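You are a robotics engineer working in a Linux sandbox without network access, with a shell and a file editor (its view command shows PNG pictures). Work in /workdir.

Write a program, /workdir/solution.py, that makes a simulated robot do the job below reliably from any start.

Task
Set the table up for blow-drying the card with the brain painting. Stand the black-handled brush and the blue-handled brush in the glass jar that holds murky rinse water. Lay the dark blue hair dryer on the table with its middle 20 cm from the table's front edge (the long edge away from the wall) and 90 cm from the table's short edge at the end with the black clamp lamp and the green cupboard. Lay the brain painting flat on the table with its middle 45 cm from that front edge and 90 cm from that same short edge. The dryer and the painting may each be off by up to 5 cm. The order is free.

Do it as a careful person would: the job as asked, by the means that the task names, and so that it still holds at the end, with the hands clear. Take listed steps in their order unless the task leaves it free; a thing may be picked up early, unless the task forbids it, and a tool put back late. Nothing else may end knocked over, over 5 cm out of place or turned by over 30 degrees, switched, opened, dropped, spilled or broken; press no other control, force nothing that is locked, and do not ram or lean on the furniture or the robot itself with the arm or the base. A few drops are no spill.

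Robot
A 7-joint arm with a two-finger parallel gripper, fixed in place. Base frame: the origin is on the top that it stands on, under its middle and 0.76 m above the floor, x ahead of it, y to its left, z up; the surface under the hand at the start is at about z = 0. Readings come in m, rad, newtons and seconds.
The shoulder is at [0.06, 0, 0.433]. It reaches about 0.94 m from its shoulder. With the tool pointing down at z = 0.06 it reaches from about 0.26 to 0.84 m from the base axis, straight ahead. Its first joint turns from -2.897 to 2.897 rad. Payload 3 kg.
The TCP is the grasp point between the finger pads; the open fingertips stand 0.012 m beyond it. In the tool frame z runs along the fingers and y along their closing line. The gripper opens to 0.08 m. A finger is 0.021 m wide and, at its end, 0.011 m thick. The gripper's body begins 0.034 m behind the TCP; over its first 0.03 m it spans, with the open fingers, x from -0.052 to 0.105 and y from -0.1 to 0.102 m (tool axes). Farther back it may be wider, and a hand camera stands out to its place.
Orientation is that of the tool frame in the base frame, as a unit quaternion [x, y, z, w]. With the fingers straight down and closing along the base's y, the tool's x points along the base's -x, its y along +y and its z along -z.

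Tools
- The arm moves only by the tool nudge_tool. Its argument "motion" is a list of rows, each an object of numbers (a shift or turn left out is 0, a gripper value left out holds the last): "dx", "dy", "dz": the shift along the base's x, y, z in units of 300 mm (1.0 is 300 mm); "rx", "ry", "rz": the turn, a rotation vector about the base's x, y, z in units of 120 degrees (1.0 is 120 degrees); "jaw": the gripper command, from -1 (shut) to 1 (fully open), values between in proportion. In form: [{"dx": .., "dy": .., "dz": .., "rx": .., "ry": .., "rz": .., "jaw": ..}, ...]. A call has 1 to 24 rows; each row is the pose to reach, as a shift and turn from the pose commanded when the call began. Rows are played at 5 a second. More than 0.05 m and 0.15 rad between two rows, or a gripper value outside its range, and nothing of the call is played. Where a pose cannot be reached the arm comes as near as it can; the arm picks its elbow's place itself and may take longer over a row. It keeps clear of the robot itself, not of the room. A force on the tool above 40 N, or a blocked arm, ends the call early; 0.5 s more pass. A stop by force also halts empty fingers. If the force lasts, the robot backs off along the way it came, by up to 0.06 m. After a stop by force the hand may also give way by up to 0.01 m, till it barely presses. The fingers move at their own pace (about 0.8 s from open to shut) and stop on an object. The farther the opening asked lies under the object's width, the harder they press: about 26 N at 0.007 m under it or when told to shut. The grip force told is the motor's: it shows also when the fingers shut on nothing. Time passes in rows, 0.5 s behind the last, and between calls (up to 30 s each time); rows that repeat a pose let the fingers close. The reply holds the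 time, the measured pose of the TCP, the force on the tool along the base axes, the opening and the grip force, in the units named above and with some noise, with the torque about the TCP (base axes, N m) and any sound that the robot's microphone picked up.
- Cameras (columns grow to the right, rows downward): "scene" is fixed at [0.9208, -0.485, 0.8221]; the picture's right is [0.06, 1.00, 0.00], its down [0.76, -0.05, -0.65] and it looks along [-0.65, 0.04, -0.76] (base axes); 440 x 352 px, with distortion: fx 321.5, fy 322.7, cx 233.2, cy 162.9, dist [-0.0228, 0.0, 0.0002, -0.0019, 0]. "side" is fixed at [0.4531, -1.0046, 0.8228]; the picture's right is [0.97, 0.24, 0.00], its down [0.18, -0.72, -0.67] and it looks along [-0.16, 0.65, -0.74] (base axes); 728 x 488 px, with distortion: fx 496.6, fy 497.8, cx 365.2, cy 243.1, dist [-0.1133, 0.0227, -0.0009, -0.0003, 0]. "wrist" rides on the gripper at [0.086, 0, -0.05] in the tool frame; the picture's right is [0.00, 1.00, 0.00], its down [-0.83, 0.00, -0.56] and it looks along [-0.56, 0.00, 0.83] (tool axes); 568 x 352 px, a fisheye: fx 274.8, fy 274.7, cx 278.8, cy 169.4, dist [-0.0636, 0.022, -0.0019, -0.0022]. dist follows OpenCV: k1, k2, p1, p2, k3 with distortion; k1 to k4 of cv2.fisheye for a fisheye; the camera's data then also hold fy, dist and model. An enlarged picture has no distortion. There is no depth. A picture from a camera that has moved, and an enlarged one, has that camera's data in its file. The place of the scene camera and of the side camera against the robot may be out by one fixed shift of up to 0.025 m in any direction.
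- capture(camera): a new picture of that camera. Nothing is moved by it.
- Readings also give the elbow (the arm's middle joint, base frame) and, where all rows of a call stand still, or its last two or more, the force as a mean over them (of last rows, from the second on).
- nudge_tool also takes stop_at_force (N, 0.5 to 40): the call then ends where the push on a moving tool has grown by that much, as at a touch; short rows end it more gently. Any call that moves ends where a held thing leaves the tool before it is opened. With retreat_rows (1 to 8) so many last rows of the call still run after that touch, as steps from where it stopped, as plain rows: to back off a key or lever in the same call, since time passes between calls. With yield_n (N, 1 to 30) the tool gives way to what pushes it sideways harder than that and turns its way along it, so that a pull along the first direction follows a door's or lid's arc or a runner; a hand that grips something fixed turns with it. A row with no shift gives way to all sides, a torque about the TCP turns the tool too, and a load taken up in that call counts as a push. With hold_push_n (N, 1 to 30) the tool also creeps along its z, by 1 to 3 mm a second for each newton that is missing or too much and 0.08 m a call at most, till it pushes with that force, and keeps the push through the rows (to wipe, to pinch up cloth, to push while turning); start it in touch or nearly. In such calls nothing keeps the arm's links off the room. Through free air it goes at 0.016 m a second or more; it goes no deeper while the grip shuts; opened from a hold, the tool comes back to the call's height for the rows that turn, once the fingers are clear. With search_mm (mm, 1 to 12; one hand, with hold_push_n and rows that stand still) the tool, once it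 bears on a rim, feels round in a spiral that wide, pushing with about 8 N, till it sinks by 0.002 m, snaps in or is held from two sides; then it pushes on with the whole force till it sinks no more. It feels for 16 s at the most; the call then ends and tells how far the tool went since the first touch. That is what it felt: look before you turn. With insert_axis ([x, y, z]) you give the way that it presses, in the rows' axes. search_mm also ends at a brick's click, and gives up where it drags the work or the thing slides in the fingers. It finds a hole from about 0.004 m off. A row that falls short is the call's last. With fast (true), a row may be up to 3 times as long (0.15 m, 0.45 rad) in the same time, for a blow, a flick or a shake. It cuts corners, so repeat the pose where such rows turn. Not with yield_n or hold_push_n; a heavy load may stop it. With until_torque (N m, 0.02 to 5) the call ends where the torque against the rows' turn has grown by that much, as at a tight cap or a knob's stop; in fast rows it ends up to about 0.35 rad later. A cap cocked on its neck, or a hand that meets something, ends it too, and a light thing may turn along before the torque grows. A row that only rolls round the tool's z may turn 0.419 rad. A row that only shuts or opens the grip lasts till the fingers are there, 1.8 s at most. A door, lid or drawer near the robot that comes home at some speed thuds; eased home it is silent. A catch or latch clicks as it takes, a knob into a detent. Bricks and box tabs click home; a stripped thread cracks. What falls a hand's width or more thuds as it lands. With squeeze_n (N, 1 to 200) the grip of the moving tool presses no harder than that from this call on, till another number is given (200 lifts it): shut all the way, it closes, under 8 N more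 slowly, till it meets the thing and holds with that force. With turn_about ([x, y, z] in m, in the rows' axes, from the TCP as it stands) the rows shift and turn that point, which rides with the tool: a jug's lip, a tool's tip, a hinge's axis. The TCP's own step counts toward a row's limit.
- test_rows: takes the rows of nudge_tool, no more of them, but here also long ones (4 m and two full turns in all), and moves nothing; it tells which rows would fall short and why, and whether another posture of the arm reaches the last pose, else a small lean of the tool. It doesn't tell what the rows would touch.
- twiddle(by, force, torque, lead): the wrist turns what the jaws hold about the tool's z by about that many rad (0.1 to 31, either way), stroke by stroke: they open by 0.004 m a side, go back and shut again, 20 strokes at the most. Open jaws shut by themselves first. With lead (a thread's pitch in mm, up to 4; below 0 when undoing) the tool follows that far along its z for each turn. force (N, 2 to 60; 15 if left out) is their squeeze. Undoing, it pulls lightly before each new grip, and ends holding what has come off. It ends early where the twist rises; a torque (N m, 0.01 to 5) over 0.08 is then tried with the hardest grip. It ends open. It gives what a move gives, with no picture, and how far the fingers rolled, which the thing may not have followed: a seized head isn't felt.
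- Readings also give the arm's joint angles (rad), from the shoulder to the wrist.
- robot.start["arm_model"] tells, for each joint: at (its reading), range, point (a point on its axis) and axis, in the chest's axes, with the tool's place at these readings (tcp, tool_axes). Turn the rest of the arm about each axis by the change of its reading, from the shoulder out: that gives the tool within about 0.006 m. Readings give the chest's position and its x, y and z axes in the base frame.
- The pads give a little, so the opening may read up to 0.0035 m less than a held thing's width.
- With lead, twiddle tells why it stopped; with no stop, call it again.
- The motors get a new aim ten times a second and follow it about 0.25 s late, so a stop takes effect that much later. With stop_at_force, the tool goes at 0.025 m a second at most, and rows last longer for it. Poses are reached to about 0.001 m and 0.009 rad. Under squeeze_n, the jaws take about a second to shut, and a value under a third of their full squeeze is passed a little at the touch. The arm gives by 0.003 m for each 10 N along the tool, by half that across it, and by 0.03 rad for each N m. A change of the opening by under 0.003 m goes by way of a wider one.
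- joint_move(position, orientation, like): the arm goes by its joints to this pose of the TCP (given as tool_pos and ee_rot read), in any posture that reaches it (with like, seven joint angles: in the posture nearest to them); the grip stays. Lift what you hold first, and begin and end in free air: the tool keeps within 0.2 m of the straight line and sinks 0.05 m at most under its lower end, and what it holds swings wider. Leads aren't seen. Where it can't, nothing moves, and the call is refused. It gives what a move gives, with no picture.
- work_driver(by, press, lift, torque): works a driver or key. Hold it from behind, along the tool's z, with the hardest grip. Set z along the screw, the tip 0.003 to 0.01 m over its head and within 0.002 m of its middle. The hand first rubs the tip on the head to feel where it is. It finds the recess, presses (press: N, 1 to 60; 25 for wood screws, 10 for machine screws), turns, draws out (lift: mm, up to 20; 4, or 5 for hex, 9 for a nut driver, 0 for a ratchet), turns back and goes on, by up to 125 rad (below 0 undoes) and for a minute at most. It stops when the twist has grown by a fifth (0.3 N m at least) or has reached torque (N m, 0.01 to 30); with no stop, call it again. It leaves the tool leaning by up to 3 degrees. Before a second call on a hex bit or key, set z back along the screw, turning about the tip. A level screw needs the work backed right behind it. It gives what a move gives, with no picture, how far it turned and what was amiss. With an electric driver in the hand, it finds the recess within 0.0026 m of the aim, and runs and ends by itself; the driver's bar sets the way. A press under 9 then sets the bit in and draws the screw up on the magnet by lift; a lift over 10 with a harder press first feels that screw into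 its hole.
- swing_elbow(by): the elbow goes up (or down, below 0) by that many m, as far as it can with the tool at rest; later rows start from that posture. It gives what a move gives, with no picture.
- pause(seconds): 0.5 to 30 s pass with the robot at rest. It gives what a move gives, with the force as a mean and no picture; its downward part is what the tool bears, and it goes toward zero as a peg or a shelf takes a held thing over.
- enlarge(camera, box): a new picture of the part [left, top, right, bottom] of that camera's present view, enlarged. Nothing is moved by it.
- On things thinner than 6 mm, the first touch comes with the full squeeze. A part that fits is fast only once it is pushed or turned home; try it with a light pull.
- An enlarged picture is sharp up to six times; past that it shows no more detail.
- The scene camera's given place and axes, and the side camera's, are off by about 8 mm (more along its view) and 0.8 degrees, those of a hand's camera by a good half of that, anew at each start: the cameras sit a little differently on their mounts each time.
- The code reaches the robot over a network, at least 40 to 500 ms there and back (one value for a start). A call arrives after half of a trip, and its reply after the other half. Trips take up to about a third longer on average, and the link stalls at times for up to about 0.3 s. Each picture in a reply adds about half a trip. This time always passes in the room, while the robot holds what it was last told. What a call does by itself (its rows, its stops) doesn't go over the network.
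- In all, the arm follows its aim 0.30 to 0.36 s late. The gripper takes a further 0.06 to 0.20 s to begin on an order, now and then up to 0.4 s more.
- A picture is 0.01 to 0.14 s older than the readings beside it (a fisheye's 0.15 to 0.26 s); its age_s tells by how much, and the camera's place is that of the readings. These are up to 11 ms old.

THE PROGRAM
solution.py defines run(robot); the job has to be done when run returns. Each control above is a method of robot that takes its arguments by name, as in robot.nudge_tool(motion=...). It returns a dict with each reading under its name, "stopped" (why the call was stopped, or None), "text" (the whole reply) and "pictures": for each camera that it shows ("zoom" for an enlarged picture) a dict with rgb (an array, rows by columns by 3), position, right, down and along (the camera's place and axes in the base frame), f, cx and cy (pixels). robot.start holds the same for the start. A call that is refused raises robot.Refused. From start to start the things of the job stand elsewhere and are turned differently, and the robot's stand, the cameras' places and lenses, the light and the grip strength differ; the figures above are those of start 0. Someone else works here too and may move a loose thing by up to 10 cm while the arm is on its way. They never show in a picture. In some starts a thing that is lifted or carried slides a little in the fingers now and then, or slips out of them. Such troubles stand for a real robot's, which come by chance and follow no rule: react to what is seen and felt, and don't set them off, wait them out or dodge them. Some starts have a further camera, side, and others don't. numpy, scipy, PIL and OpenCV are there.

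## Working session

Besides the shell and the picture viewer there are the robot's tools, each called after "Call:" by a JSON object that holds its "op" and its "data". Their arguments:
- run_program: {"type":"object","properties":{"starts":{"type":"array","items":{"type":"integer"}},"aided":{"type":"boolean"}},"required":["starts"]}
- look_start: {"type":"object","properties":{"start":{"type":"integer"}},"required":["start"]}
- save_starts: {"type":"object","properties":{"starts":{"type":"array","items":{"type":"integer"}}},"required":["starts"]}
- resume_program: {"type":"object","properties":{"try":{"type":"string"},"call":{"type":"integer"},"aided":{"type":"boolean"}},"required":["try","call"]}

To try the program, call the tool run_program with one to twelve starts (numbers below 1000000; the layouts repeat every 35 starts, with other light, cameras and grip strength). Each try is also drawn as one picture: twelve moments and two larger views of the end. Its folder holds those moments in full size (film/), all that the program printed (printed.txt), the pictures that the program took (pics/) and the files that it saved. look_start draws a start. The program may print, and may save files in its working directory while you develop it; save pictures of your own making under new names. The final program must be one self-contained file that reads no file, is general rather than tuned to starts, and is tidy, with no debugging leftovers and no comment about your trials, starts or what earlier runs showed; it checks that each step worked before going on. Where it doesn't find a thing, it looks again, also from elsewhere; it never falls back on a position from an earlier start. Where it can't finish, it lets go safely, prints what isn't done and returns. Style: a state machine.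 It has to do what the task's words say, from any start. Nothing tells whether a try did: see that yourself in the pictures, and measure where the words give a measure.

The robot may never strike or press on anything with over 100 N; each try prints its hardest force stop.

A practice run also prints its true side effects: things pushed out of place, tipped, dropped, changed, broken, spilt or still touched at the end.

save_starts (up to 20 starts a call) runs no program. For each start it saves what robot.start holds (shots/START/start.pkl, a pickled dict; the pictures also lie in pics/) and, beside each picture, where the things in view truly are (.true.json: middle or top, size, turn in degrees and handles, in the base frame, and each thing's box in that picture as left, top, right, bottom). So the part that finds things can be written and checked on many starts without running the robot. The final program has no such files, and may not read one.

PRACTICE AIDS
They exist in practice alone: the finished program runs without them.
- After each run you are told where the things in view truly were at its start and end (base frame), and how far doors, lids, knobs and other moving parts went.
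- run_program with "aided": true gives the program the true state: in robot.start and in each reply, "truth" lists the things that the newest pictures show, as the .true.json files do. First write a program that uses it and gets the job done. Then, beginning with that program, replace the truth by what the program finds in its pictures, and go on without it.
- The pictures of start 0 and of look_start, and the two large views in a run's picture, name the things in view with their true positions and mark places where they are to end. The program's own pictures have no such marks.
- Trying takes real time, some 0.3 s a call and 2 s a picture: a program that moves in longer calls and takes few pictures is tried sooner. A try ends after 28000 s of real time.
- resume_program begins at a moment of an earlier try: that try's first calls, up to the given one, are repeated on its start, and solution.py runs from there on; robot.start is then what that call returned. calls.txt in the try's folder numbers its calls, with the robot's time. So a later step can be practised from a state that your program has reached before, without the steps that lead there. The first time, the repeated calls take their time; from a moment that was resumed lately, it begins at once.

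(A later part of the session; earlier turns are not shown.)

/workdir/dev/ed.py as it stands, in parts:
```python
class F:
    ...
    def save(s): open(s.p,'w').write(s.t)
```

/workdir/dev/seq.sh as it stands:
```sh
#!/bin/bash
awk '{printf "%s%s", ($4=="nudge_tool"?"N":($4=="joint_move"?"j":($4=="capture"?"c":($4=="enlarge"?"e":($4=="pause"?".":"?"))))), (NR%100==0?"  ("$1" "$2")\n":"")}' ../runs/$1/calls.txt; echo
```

```bash
cd /workdir; sed -n 800,1140p dev/job.py
```

```text
    def head_for_table(self):
        """Find roughly where the table runs, and bring the hand over it, away from the lamps."""
        arm = self.arm
        fixed, wrist = (View(self.robot.start["pictures"][camera]) for camera in ("scene", "wrist"))
        just_over_lamp = lacquer(wrist.rgb).mean() > 0.35
        if just_over_lamp:
            arm.feel(arm.position + 0.06 * UP, 4, 0.01)
        self.direction = table_direction([fixed, wrist])
        if self.direction is None:
            arm.move(arm.position, about_z(np.radians(50)) @ arm.rotation)
            self.direction = table_direction([fixed, self.eyes.wrist()])
        if self.direction is None:
            raise Failure("the hair dryer is not in sight")
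        radius = np.linalg.norm(arm.position * FLAT)
        if wrap(np.arctan2(*arm.position[1::-1]) - self.direction) > np.radians(-10):
            arm.feel(arm.position + 0.08 * heading(self.direction - np.radians(45)), 4, 0.01)
            arm.move(radius * heading(self.direction - np.radians(10)) + arm.position[2] * UP)

    def find_table(self):
        """Calibrate the cameras on the table's stains, and find its front edge and the short edge by the robot."""
        if self.direction is None:
            self.head_for_table()
        ahead = about_z(self.direction)
        for x, y, yaw in TABLE_VIEWS:
            spot = ahead @ [x, y, 0] + min(self.failures, 2) * self.planner.random.uniform(-0.04, 0.04, 3) * FLAT
            if self.face(spot, 0.45, self.direction + np.radians([yaw, yaw - 15, yaw + 15])):
                self.table_shots.append(self.eyes.shoot())
        self.eyes.wrist_error = np.zeros(6)
        error = camera_error([self.eyes.develop(shot) for shot in self.table_shots], ahead @ [0.4, -0.2, 0])
        if error is None:
            raise Failure("the wrist camera's views of the table do not agree")
        self.eyes.wrist_error = error
        views = [self.eyes.develop(shot) for shot in self.table_shots]
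        front = find_edge(views, (ahead @ [0.35, -0.42, 0], self.direction, 0.35, 0.25), np.radians(span(25, 0.5)))
        if not front:
            raise Failure("the table's front edge is not in sight")
        along, across = heading(front.yaw), heading(front.yaw + np.pi / 2)
        foot = (front.place @ across) * across
        for back, inward, yaw in ((0.15, 0.05, 180), (0.1, 0.1, 135)):
            if self.face(foot - back * along + inward * across, 0.42, front.yaw + np.radians([yaw, yaw + 20]), 0.3):
                views.append(self.eyes.wrist())
        short = find_edge(views, (foot - 0.25 * along + 0.1 * across, front.yaw - np.pi / 2, 0.09, 0.3), np.zeros(1))
        if not short:
            raise Failure("the table's short edge is not in sight")
        self.scene.table = Table(foot + (short.place @ along) * along, front.yaw)
        error = camera_error([self.eyes.overview()], self.scene.table.point([0.7, 0.25, 0]), views)
        if error is not None:
            self.eyes.scene_error = error
        return State.SURVEY

    def survey(self):
        """Look the table over and find everything anew; repeated surveys look from other places."""
        scene, wide, close = self.scene, [], []
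        for spot in SURVEY_SPOTS[self.idle_surveys % 2]:
            if self.face(scene.table.point([*spot, 0])):
                wide.append(self.eyes.wrist())
                close.append(self.eyes.wrist(zoom=True))
        area = (scene.table.point([0.78, 0.35, 0]), scene.table.yaw, 0.52, 0.37)
        scene.dryer, scene.card, scene.jar = (find(wide + close, area) for find in (find_dryer, find_card, find_jar))
        if scene.dryer:
            scene.dryer = self.look_for(find_dryer, scene.dryer.place) or scene.dryer
        if scene.jar:
            self.inspect_jar()
        for view in close:
            view.hide_spheres(np.vstack([scene.dryer_spheres(), scene.standing_spheres()]))
        cord = find_cord(close, area)
        found = {brush: self.find_lying(close, brush) for brush in BRUSHES if brush not in scene.standing}
        scene.lying = {brush: seen for brush, seen in found.items() if seen}
        scene.note_cord(cord)
        self.idle_surveys += 1
        return State.CHOOSE

    def choose(self):
        """The brushes come first, as the dryer might cover them; the card comes last, as the cord might drag it."""
        scene, planner = self.scene, self.planner
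        self.choices += 1
        if not scene.remaining(TOLERANCE):
            return State.FINISH if self.idle_surveys else State.SURVEY
        if self.choices > MOST_CHOICES:
            return State.FINISH
        if not (scene.jar and scene.dryer) and self.idle_surveys < 2:
            return State.SURVEY
        lying = list(scene.lying) if scene.jar else []
        at_cord = [brush for brush in lying if scene.touches_cord(brush)]
        clear = [brush for brush in lying if brush not in at_cord]
        for plan, state, brushes in ((planner.brush_grasp, State.GRASP_BRUSH, clear),
                                     (planner.brush_fetch, State.FETCH_BRUSH, lying),
                                     (planner.brush_grasp, State.GRASP_BRUSH, at_cord),
                                     (planner.brush_rake, State.FETCH_BRUSH, lying)):
            for self.brush in brushes:
                self.path = plan(self.brush)
                if self.path:
                    return state
        if len(scene.lying) + len(scene.standing) < len(BRUSHES) and self.idle_surveys < 2:
            return State.SURVEY
        hindered = list(filter(None, (planner.brush_grasp(brush, with_dryer=False) for brush in lying)))
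        if scene.dryer and (hindered or not scene.dryer_is_placed(TOLERANCE)):
            sprung_back = self.dryer_lays >= 2 and scene.dryer_is_placed(0.12) and not hindered
            self.path = planner.dryer_move(hindered, turning=not sprung_back)
            if self.path:
                return State.GRASP_DRYER
        if scene.card and not scene.card_is_placed(TOLERANCE):
            self.path = planner.card_slide()
            if self.path:
                return State.SLIDE_CARD
        return State.SURVEY if self.idle_surveys < MOST_IDLE_SURVEYS else State.FINISH

    def fetch_brush(self):
        """Draw a brush along the table, out from under the cord or into reach; the fingers pinch or rake it."""
        arm, path, seen = self.arm, self.path, self.scene.lying[self.brush]
        if not self.hover(seen, partial(find_brush, brush=self.brush)):
            return State.CHOOSE
        opening, = path.choice
        arm.move(path.positions[1], path.rotations[1])
        arm.grip(opening)
        arm.touch_down(path.positions[2])
        arm.move(arm.position + 0.002 * UP)
        if opening == FETCH_OPENING:
            arm.grip(0.003)
            arm.move(arm.position + 0.002 * UP)
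        arm.move(arm.position + path.positions[-2] - path.positions[2], step=0.008)
        arm.grip(opening)
        arm.move(path.positions[-1], step=0.015)
        arm.grip(OPEN)
        self.survey()
        if np.linalg.norm(self.scene.lying.get(self.brush, seen).place - seen.place) < 0.015:
            raise Failure(f"the {self.brush.name} has not come along")
        return State.CHOOSE

    def grasp_brush(self):
        arm, brush, path, seen = self.arm, self.brush, self.path, self.scene.lying[self.brush]
        if not self.hover(seen, partial(find_brush, brush=brush)):
            return State.CHOOSE
        arm.move(path.positions[1], path.rotations[1])
        arm.grip(BRUSH_OPENING)
        arm.touch_down(path.positions[-1])
        arm.grip(0.0)
        if not 0.0015 < arm.opening < 0.009:
            raise Failure(f"the fingers have not closed on the {brush.name}")
        _, _, skew, reach = path.choice
        self.hold = Hold(brush, brush.length - reach, heading(seen.yaw + skew) @ arm.rotation)
        self.aims, self.brush_shown = 0, False
        del self.scene.lying[brush]
        arm.move(path.positions[1], step=0.02)
        return State.AIM_BRUSH

    def watch(self, spot):
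        """The scene camera's view of a spot on the table and of the hand above it."""
        return self.eyes.scene(spot + self.arm.position[2] / 2 * UP, 0.2)

    def bring_brush_over(self, spot):
        """Carry the brush so high that it cannot catch the jar, and lower it over a spot."""
        arm, hold = self.arm, self.hold
        if gap(placed(hold.sweep(), arm.position, arm.rotation), self.scene.jar_spheres()) < 0.02:
            self.rise(JAR_HEIGHT + hold.ahead + 0.06)
        self.dip = self.planner.insertion(hold, spot, self.eyes.overview().place)
        self.travel(self.dip)
        arm.move(self.dip.positions[1], self.dip.rotations[1], step=0.015)
        if arm.opening < 0.0015:
            raise Failure(f"the {self.brush.name} has slipped out")
        return self.watch(spot)

    def moved_jar(self, view):
        """Where a view shows the jar, if that is not its known place."""
        known = self.scene.jar.place
        seen = find_jar([view], (known, 0.0, 0.16, 0.16), doubt=0.35)
        return seen if seen and np.linalg.norm(seen.place - known) > 0.008 else None

    def hold_in(self, view):
        """The hold that a view shows, which is the known one unless the brush has slid; None if it is not made out.

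        The slack grows with each aim, so that the noise of a poor view does not keep the hand aiming.
        """
        arm, hold = self.arm, self.hold
        view.hide_spheres(COLUMN)
        axes = np.array([hold.direction, np.cross([0.0, 1.0, 0.0], hold.direction)])
        found = find_held(view, arm.position + arm.rotation @ PINCH, axes @ arm.rotation.T, hold.brush, hold.ahead)
        if not found:
            return None
        swing, ahead = found
        slack = 0.05 + 0.02 * self.aims
        slid = abs(swing) > slack or abs(ahead - hold.ahead) > 0.018
        return Hold(hold.brush, ahead, heading(swing)[:2] @ axes) if slid else hold

    def aim_brush(self):
        """Hold the brush over the jar; aim anew if the jar has been moved or the brush has slid in the fingers."""
        scene, planned = self.scene, self.hold
        self.aims += 1
        if self.aims > MOST_AIMS:
            raise Failure(f"the {self.brush.name} cannot be lined up with the jar")
        view = self.bring_brush_over(scene.jar.place)
        moved, hold = self.moved_jar(view), self.hold_in(view)
        if moved:
            scene.standing = {brush: ends + moved.place - scene.jar.place for brush, ends in scene.standing.items()}
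            scene.jar = moved
        self.hold = hold or planned
        if moved or self.hold is not planned:
            return State.AIM_BRUSH
        return State.STAND_BRUSH if hold or self.brush_shown else State.SHOW_BRUSH

    def show_brush(self):
        """Look at the held brush farther along the table, against another background."""
        hold = self.hold_in(self.bring_brush_over(self.scene.jar.place + 0.2 * heading(self.scene.table.yaw)))
        if not hold:
            raise Failure(f"the {self.brush.name} is not seen in the fingers")
        self.hold, self.brush_shown = hold, True
        return State.AIM_BRUSH

    def has_missed_jar(self):
        view = self.watch(self.scene.jar.place)
        if self.moved_jar(view):
            return True
        tip = self.arm.position + self.arm.rotation @ (self.hold_in(view) or self.hold).tip
        return np.linalg.norm((tip - self.scene.jar.place) * FLAT) > JAR_RADIUS + 0.015

    def stand_brush(self):
        arm, dip = self.arm, self.dip
        arm.feel(dip.positions[3], 3, 0.02)
        if self.aims < MOST_AIMS - 1 and self.has_missed_jar():
            arm.move(dip.positions[1], step=0.015)
            return State.AIM_BRUSH
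        arm.grip(BRUSH_OPENING)
        self.hold = None
        arm.move(dip.positions[4], step=0.015)
        arm.move(dip.positions[5])
        arm.grip(OPEN)
        self.inspect_jar()
        if self.brush not in self.scene.standing:
            raise Failure(f"the {self.brush.name} is not seen standing in the jar")
        return State.CHOOSE

    def grasp_dryer(self):
        arm, path = self.arm, self.path
        if not self.hover(self.scene.dryer, find_dryer, rough=True):
            return State.CHOOSE
        arm.move(path.positions[0], path.rotations[0])
        arm.feel(path.positions[1], 5, 0.008)
        arm.grip(0.0)
        if arm.opening < 0.05:
            raise Failure("the fingers have not closed on the dryer's barrel")
        self.carrying_dryer = True
        arm.move(path.positions[2], step=0.012)
        return State.LAY_DRYER

    def lay_dryer(self):
        arm, path = self.arm, self.path
        for position, rotation in zip(path.positions[4:-2:2], path.rotations[4:-2:2]):
            arm.move(position, rotation, step=0.02)
        self.set_dryer_down()
        arm.move(path.positions[-1])
        self.dryer_lays += 1
        return State.SURVEY

    def set_dryer_down(self):
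        self.arm.feel(self.arm.position * FLAT + (self.path.positions[1, 2] - 0.003) * UP, 7, 0.04)
        self.arm.grip(OPEN)
        self.carrying_dryer = False

    def slide_card(self):
        arm, path, goal = self.arm, self.path, self.scene.table.point(CARD_GOAL)
        if not self.hover(self.scene.card, find_card, symmetry=4):
            return State.CHOOSE
        arm.move(path.positions[0], path.rotations[0])
        arm.grip(*path.choice)
        arm.touch_down(path.positions[2])
        arm.move(arm.position + goal - self.scene.card.place, step=0.008, hold_push_n=5)
        arm.move(arm.position + 0.14 * UP)
        arm.grip(OPEN)
        self.scene.card = find_card([self.eyes.wrist()], (goal, 0.0, 0.24, 0.24))
        if not self.scene.card_is_placed(TOLERANCE):
            raise Failure("the card has not come along to its place")
        return State.CHOOSE

    def let_go(self):
        """Set down what the hand holds, and lift the open hand clear."""
        arm = self.arm
        try:
            if self.carrying_dryer and arm.opening > 0.02:
                self.set_dryer_down()
            elif self.hold and arm.opening > 0.0015:
                self.rise(CLEAR_HEIGHT)
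                self.travel(self.path)
                arm.move(self.path.positions[1])
                arm.feel(self.path.positions[-1], 4, 0.02)
        finally:
            self.hold, self.carrying_dryer = None, False
            arm.grip(BRUSH_OPENING if arm.opening < BRUSH_OPENING + 0.005 else OPEN)
            if arm.position[2] < 0.2:
                arm.play(self.planner.free_end(arm.position - 0.08 * arm.rotation[:, 2]), arm.rotation, 0.015)
                arm.play(self.planner.free_end(arm.position * FLAT + CLEAR_HEIGHT * UP), arm.rotation, 0.02)
            arm.grip(OPEN)

    def recover(self):
        self.let_go()
        if self.failures >= MOST_FAILURES:
            return State.FINISH
        return State.SURVEY if self.scene.table else State.FIND_TABLE

    def step(self, state):
        try:
            return getattr(self, state.name.lower())()
        except (Failure, self.robot.Refused) as failure:
            print(f"{state.name}: {failure}")
            self.failures += 1
            self.planner.variety = min(0.4 * self.failures, 1.5)
            return State.RECOVER if self.failures <= MOST_FAILURES + 1 else State.FINISH


def run(robot):
    job = Job(robot)
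    state = State.FIND_TABLE
    while state is not State.FINISH:
        state = job.step(state)
    remaining = job.scene.remaining(LAST_TOLERANCE)
    print("Not done: " + "; ".join(remaining) if remaining else "Done.")
```

```bash
cd /workdir/runs/073_start550; ls; cat printed.txt; tail -50 calls.txt | cut -c1-220
```

```text
calls.txt
film
film.png
pics
printed.txt
solution.py
SLIDE_CARD: a motion ended early (out of reach)
Done.
339 604.6 s nudge_tool
340 607.7 s nudge_tool
341 609.2 s nudge_tool
342 611.8 s joint_move
343 614.0 s joint_move
344 616.1 s joint_move
345 618.3 s joint_move
346 619.6 s pause
347 619.8 s capture
348 620.3 s enlarge
349 623.4 s joint_move
350 625.0 s joint_move
351 626.2 s pause
352 626.5 s capture
353 626.9 s enlarge
354 629.7 s joint_move
355 630.9 s joint_move
356 632.2 s pause
357 632.6 s capture
358 633.0 s enlarge
359 635.8 s joint_move
360 637.0 s joint_move
361 638.2 s pause
362 638.4 s capture
363 638.8 s enlarge
364 641.5 s joint_move
365 643.8 s joint_move
366 645.2 s joint_move
367 646.4 s pause
368 646.7 s capture
369 647.0 s enlarge
370 653.2 s joint_move
371 654.8 s joint_move
372 656.0 s pause
373 656.2 s capture
374 656.6 s enlarge
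375 659.6 s joint_move
376 661.2 s joint_move
377 662.5 s pause
378 662.7 s enlarge
379 665.3 s joint_move
380 666.9 s joint_move
381 668.2 s pause
382 668.4 s enlarge
383 670.9 s joint_move
384 673.1 s joint_move
385 675.3 s joint_move
386 677.4 s joint_move
387 678.7 s pause
388 678.9 s enlarge
```

```bash
cd /workdir/dev; ./seq.sh 073_start550; sed -n 325,345p ../runs/073_start550/calls.txt; ls ../runs/073_start550/pics | tail -40 | tr '\n' ' '; ls ../runs/073_start550/film
```

```text
NNjj.cjj.cjj.cj.cj.cjj.cjj.cjj.cej.cejjjjjj.cejj.cejjj.cejj.cejj.ejj.ejj.ejj.cNNNNNNjjjjN.eN.eNNNNjj  (100 173.3)
.ejj.ejj.ejj.cNNNNNNNjjjjjjN.eN.eNNNNjjjj.ejj.ejj.ej.cNNNNNNNNNNj.cejj.cejjjj.cejj.cejjj.cejj.cej.ej  (200 358.3)
j.ejj.ejj.cNNNNNNNNNNj.cej.cejjjj.cejj.cejjj.cejj.cej.ejj.ejj.ejj.cNNNNNNNNNNjj.cejj.cejjjj.cejj.cej  (300 529.2)
jj.cejj.cej.ejj.ejj.ejjjjjjjj.cNNNNNNNNNNjjjj.cejj.cejj.cejj.cejjj.cejj.cejj.ejj.ejjjj.e
325 570.9 s joint_move
326 572.9 s joint_move
327 574.8 s joint_move
328 576.8 s joint_move
329 578.7 s joint_move
330 579.9 s pause
331 580.2 s capture
332 582.5 s nudge_tool
333 584.0 s nudge_tool
334 590.4 s nudge_tool
335 594.4 s nudge_tool
336 599.4 s nudge_tool
337 600.5 s nudge_tool
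338 602.1 s nudge_tool
339 604.6 s nudge_tool
340 607.7 s nudge_tool
341 609.2 s nudge_tool
342 611.8 s joint_move
343 614.0 s joint_move
344 616.1 s joint_move
345 618.3 s joint_move
353_zoom.json 353_zoom.png 356_zoom.json 356_zoom.png 361_zoom.json 361_zoom.png 365_zoom.json 365_zoom.png 375_wrist.json 375_wrist.png 393_wrist.json 393_wrist.png 394_zoom.json 394_zoom.png 398_wrist.json 398_wrist.png 399_zoom.json 399_zoom.png 403_wrist.json 403_wrist.png 404_zoom.json 404_zoom.png 408_wrist.json 408_wrist.png 409_zoom.json 409_zoom.png 415_wrist.json 415_wrist.png 416_zoom.json 416_zoom.png 420_wrist.json 420_wrist.png 421_zoom.json 421_zoom.png 425_zoom.json 425_zoom.png 429_zoom.json 429_zoom.png 435_zoom.json 435_zoom.png 00_0s.png
01_26s.png
02_53s.png
03_90s.png
04_120s.png
05_159s.png
06_204s.png
07_255s.png
08_320s.png
09_444s.png
10_552s.png
11_679s.png
```

View /workdir/runs/073_start550/film.png

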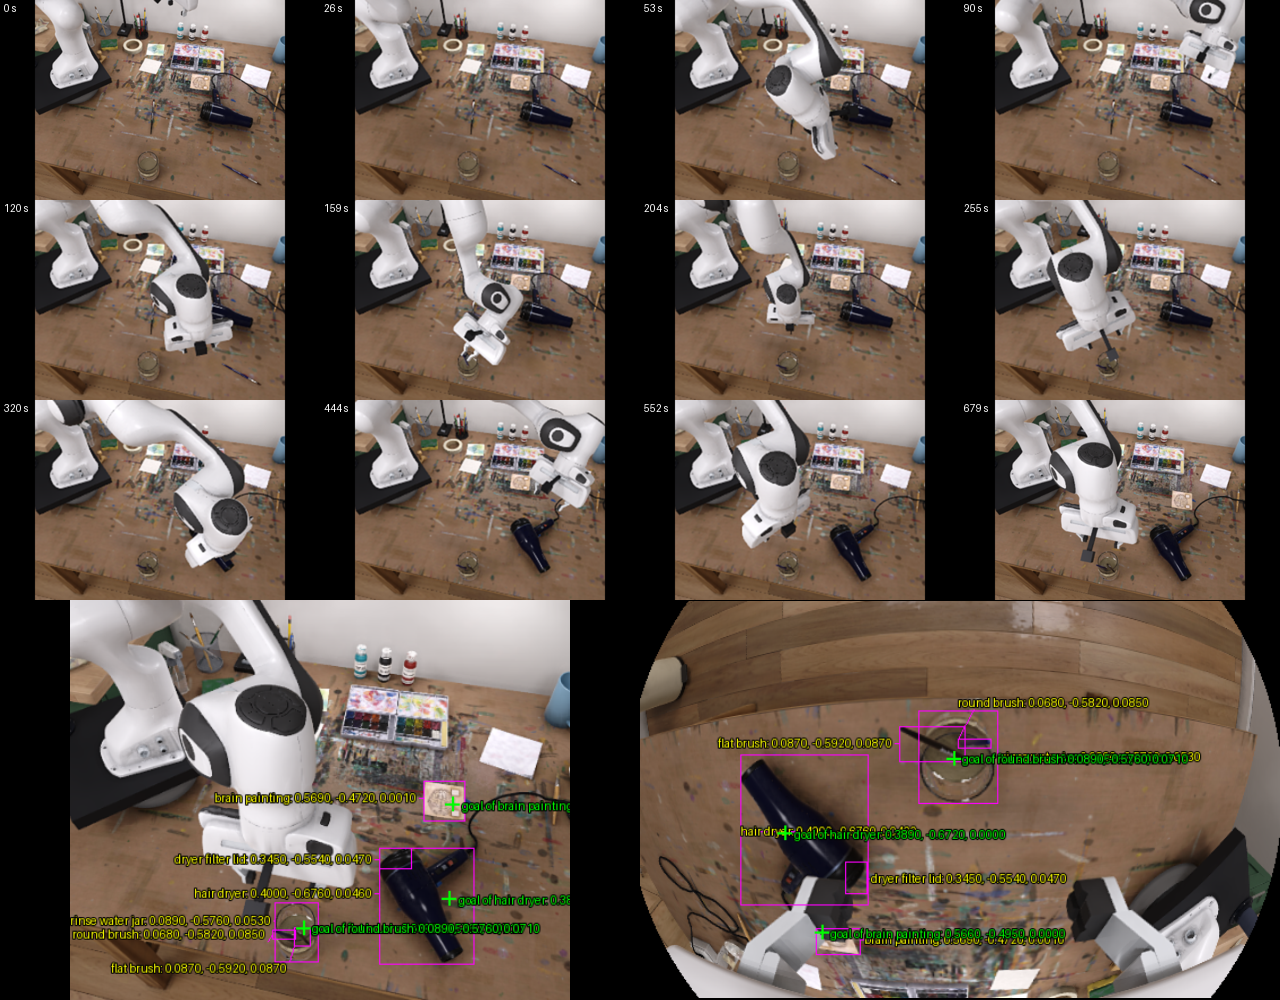

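```bash
cd /workdir/runs/073_start550/pics; python3 -c "
from PIL import Image
ims=[Image.open(f).convert('RGB') for f in ('375_wrist.png','409_zoom.png','404_zoom.png')]
ims=[i.resize((int(i.width*480/i.height),480)) for i in ims]
W=sum(i.width for i in ims); o=Image.new('RGB',(W,480)); x=0
for i in ims: o.paste(i,(x,0)); x+=i.width
o.save('/workdir/tmp/a.png'); print(o.size)"
```

```text
(1734, 480)
```

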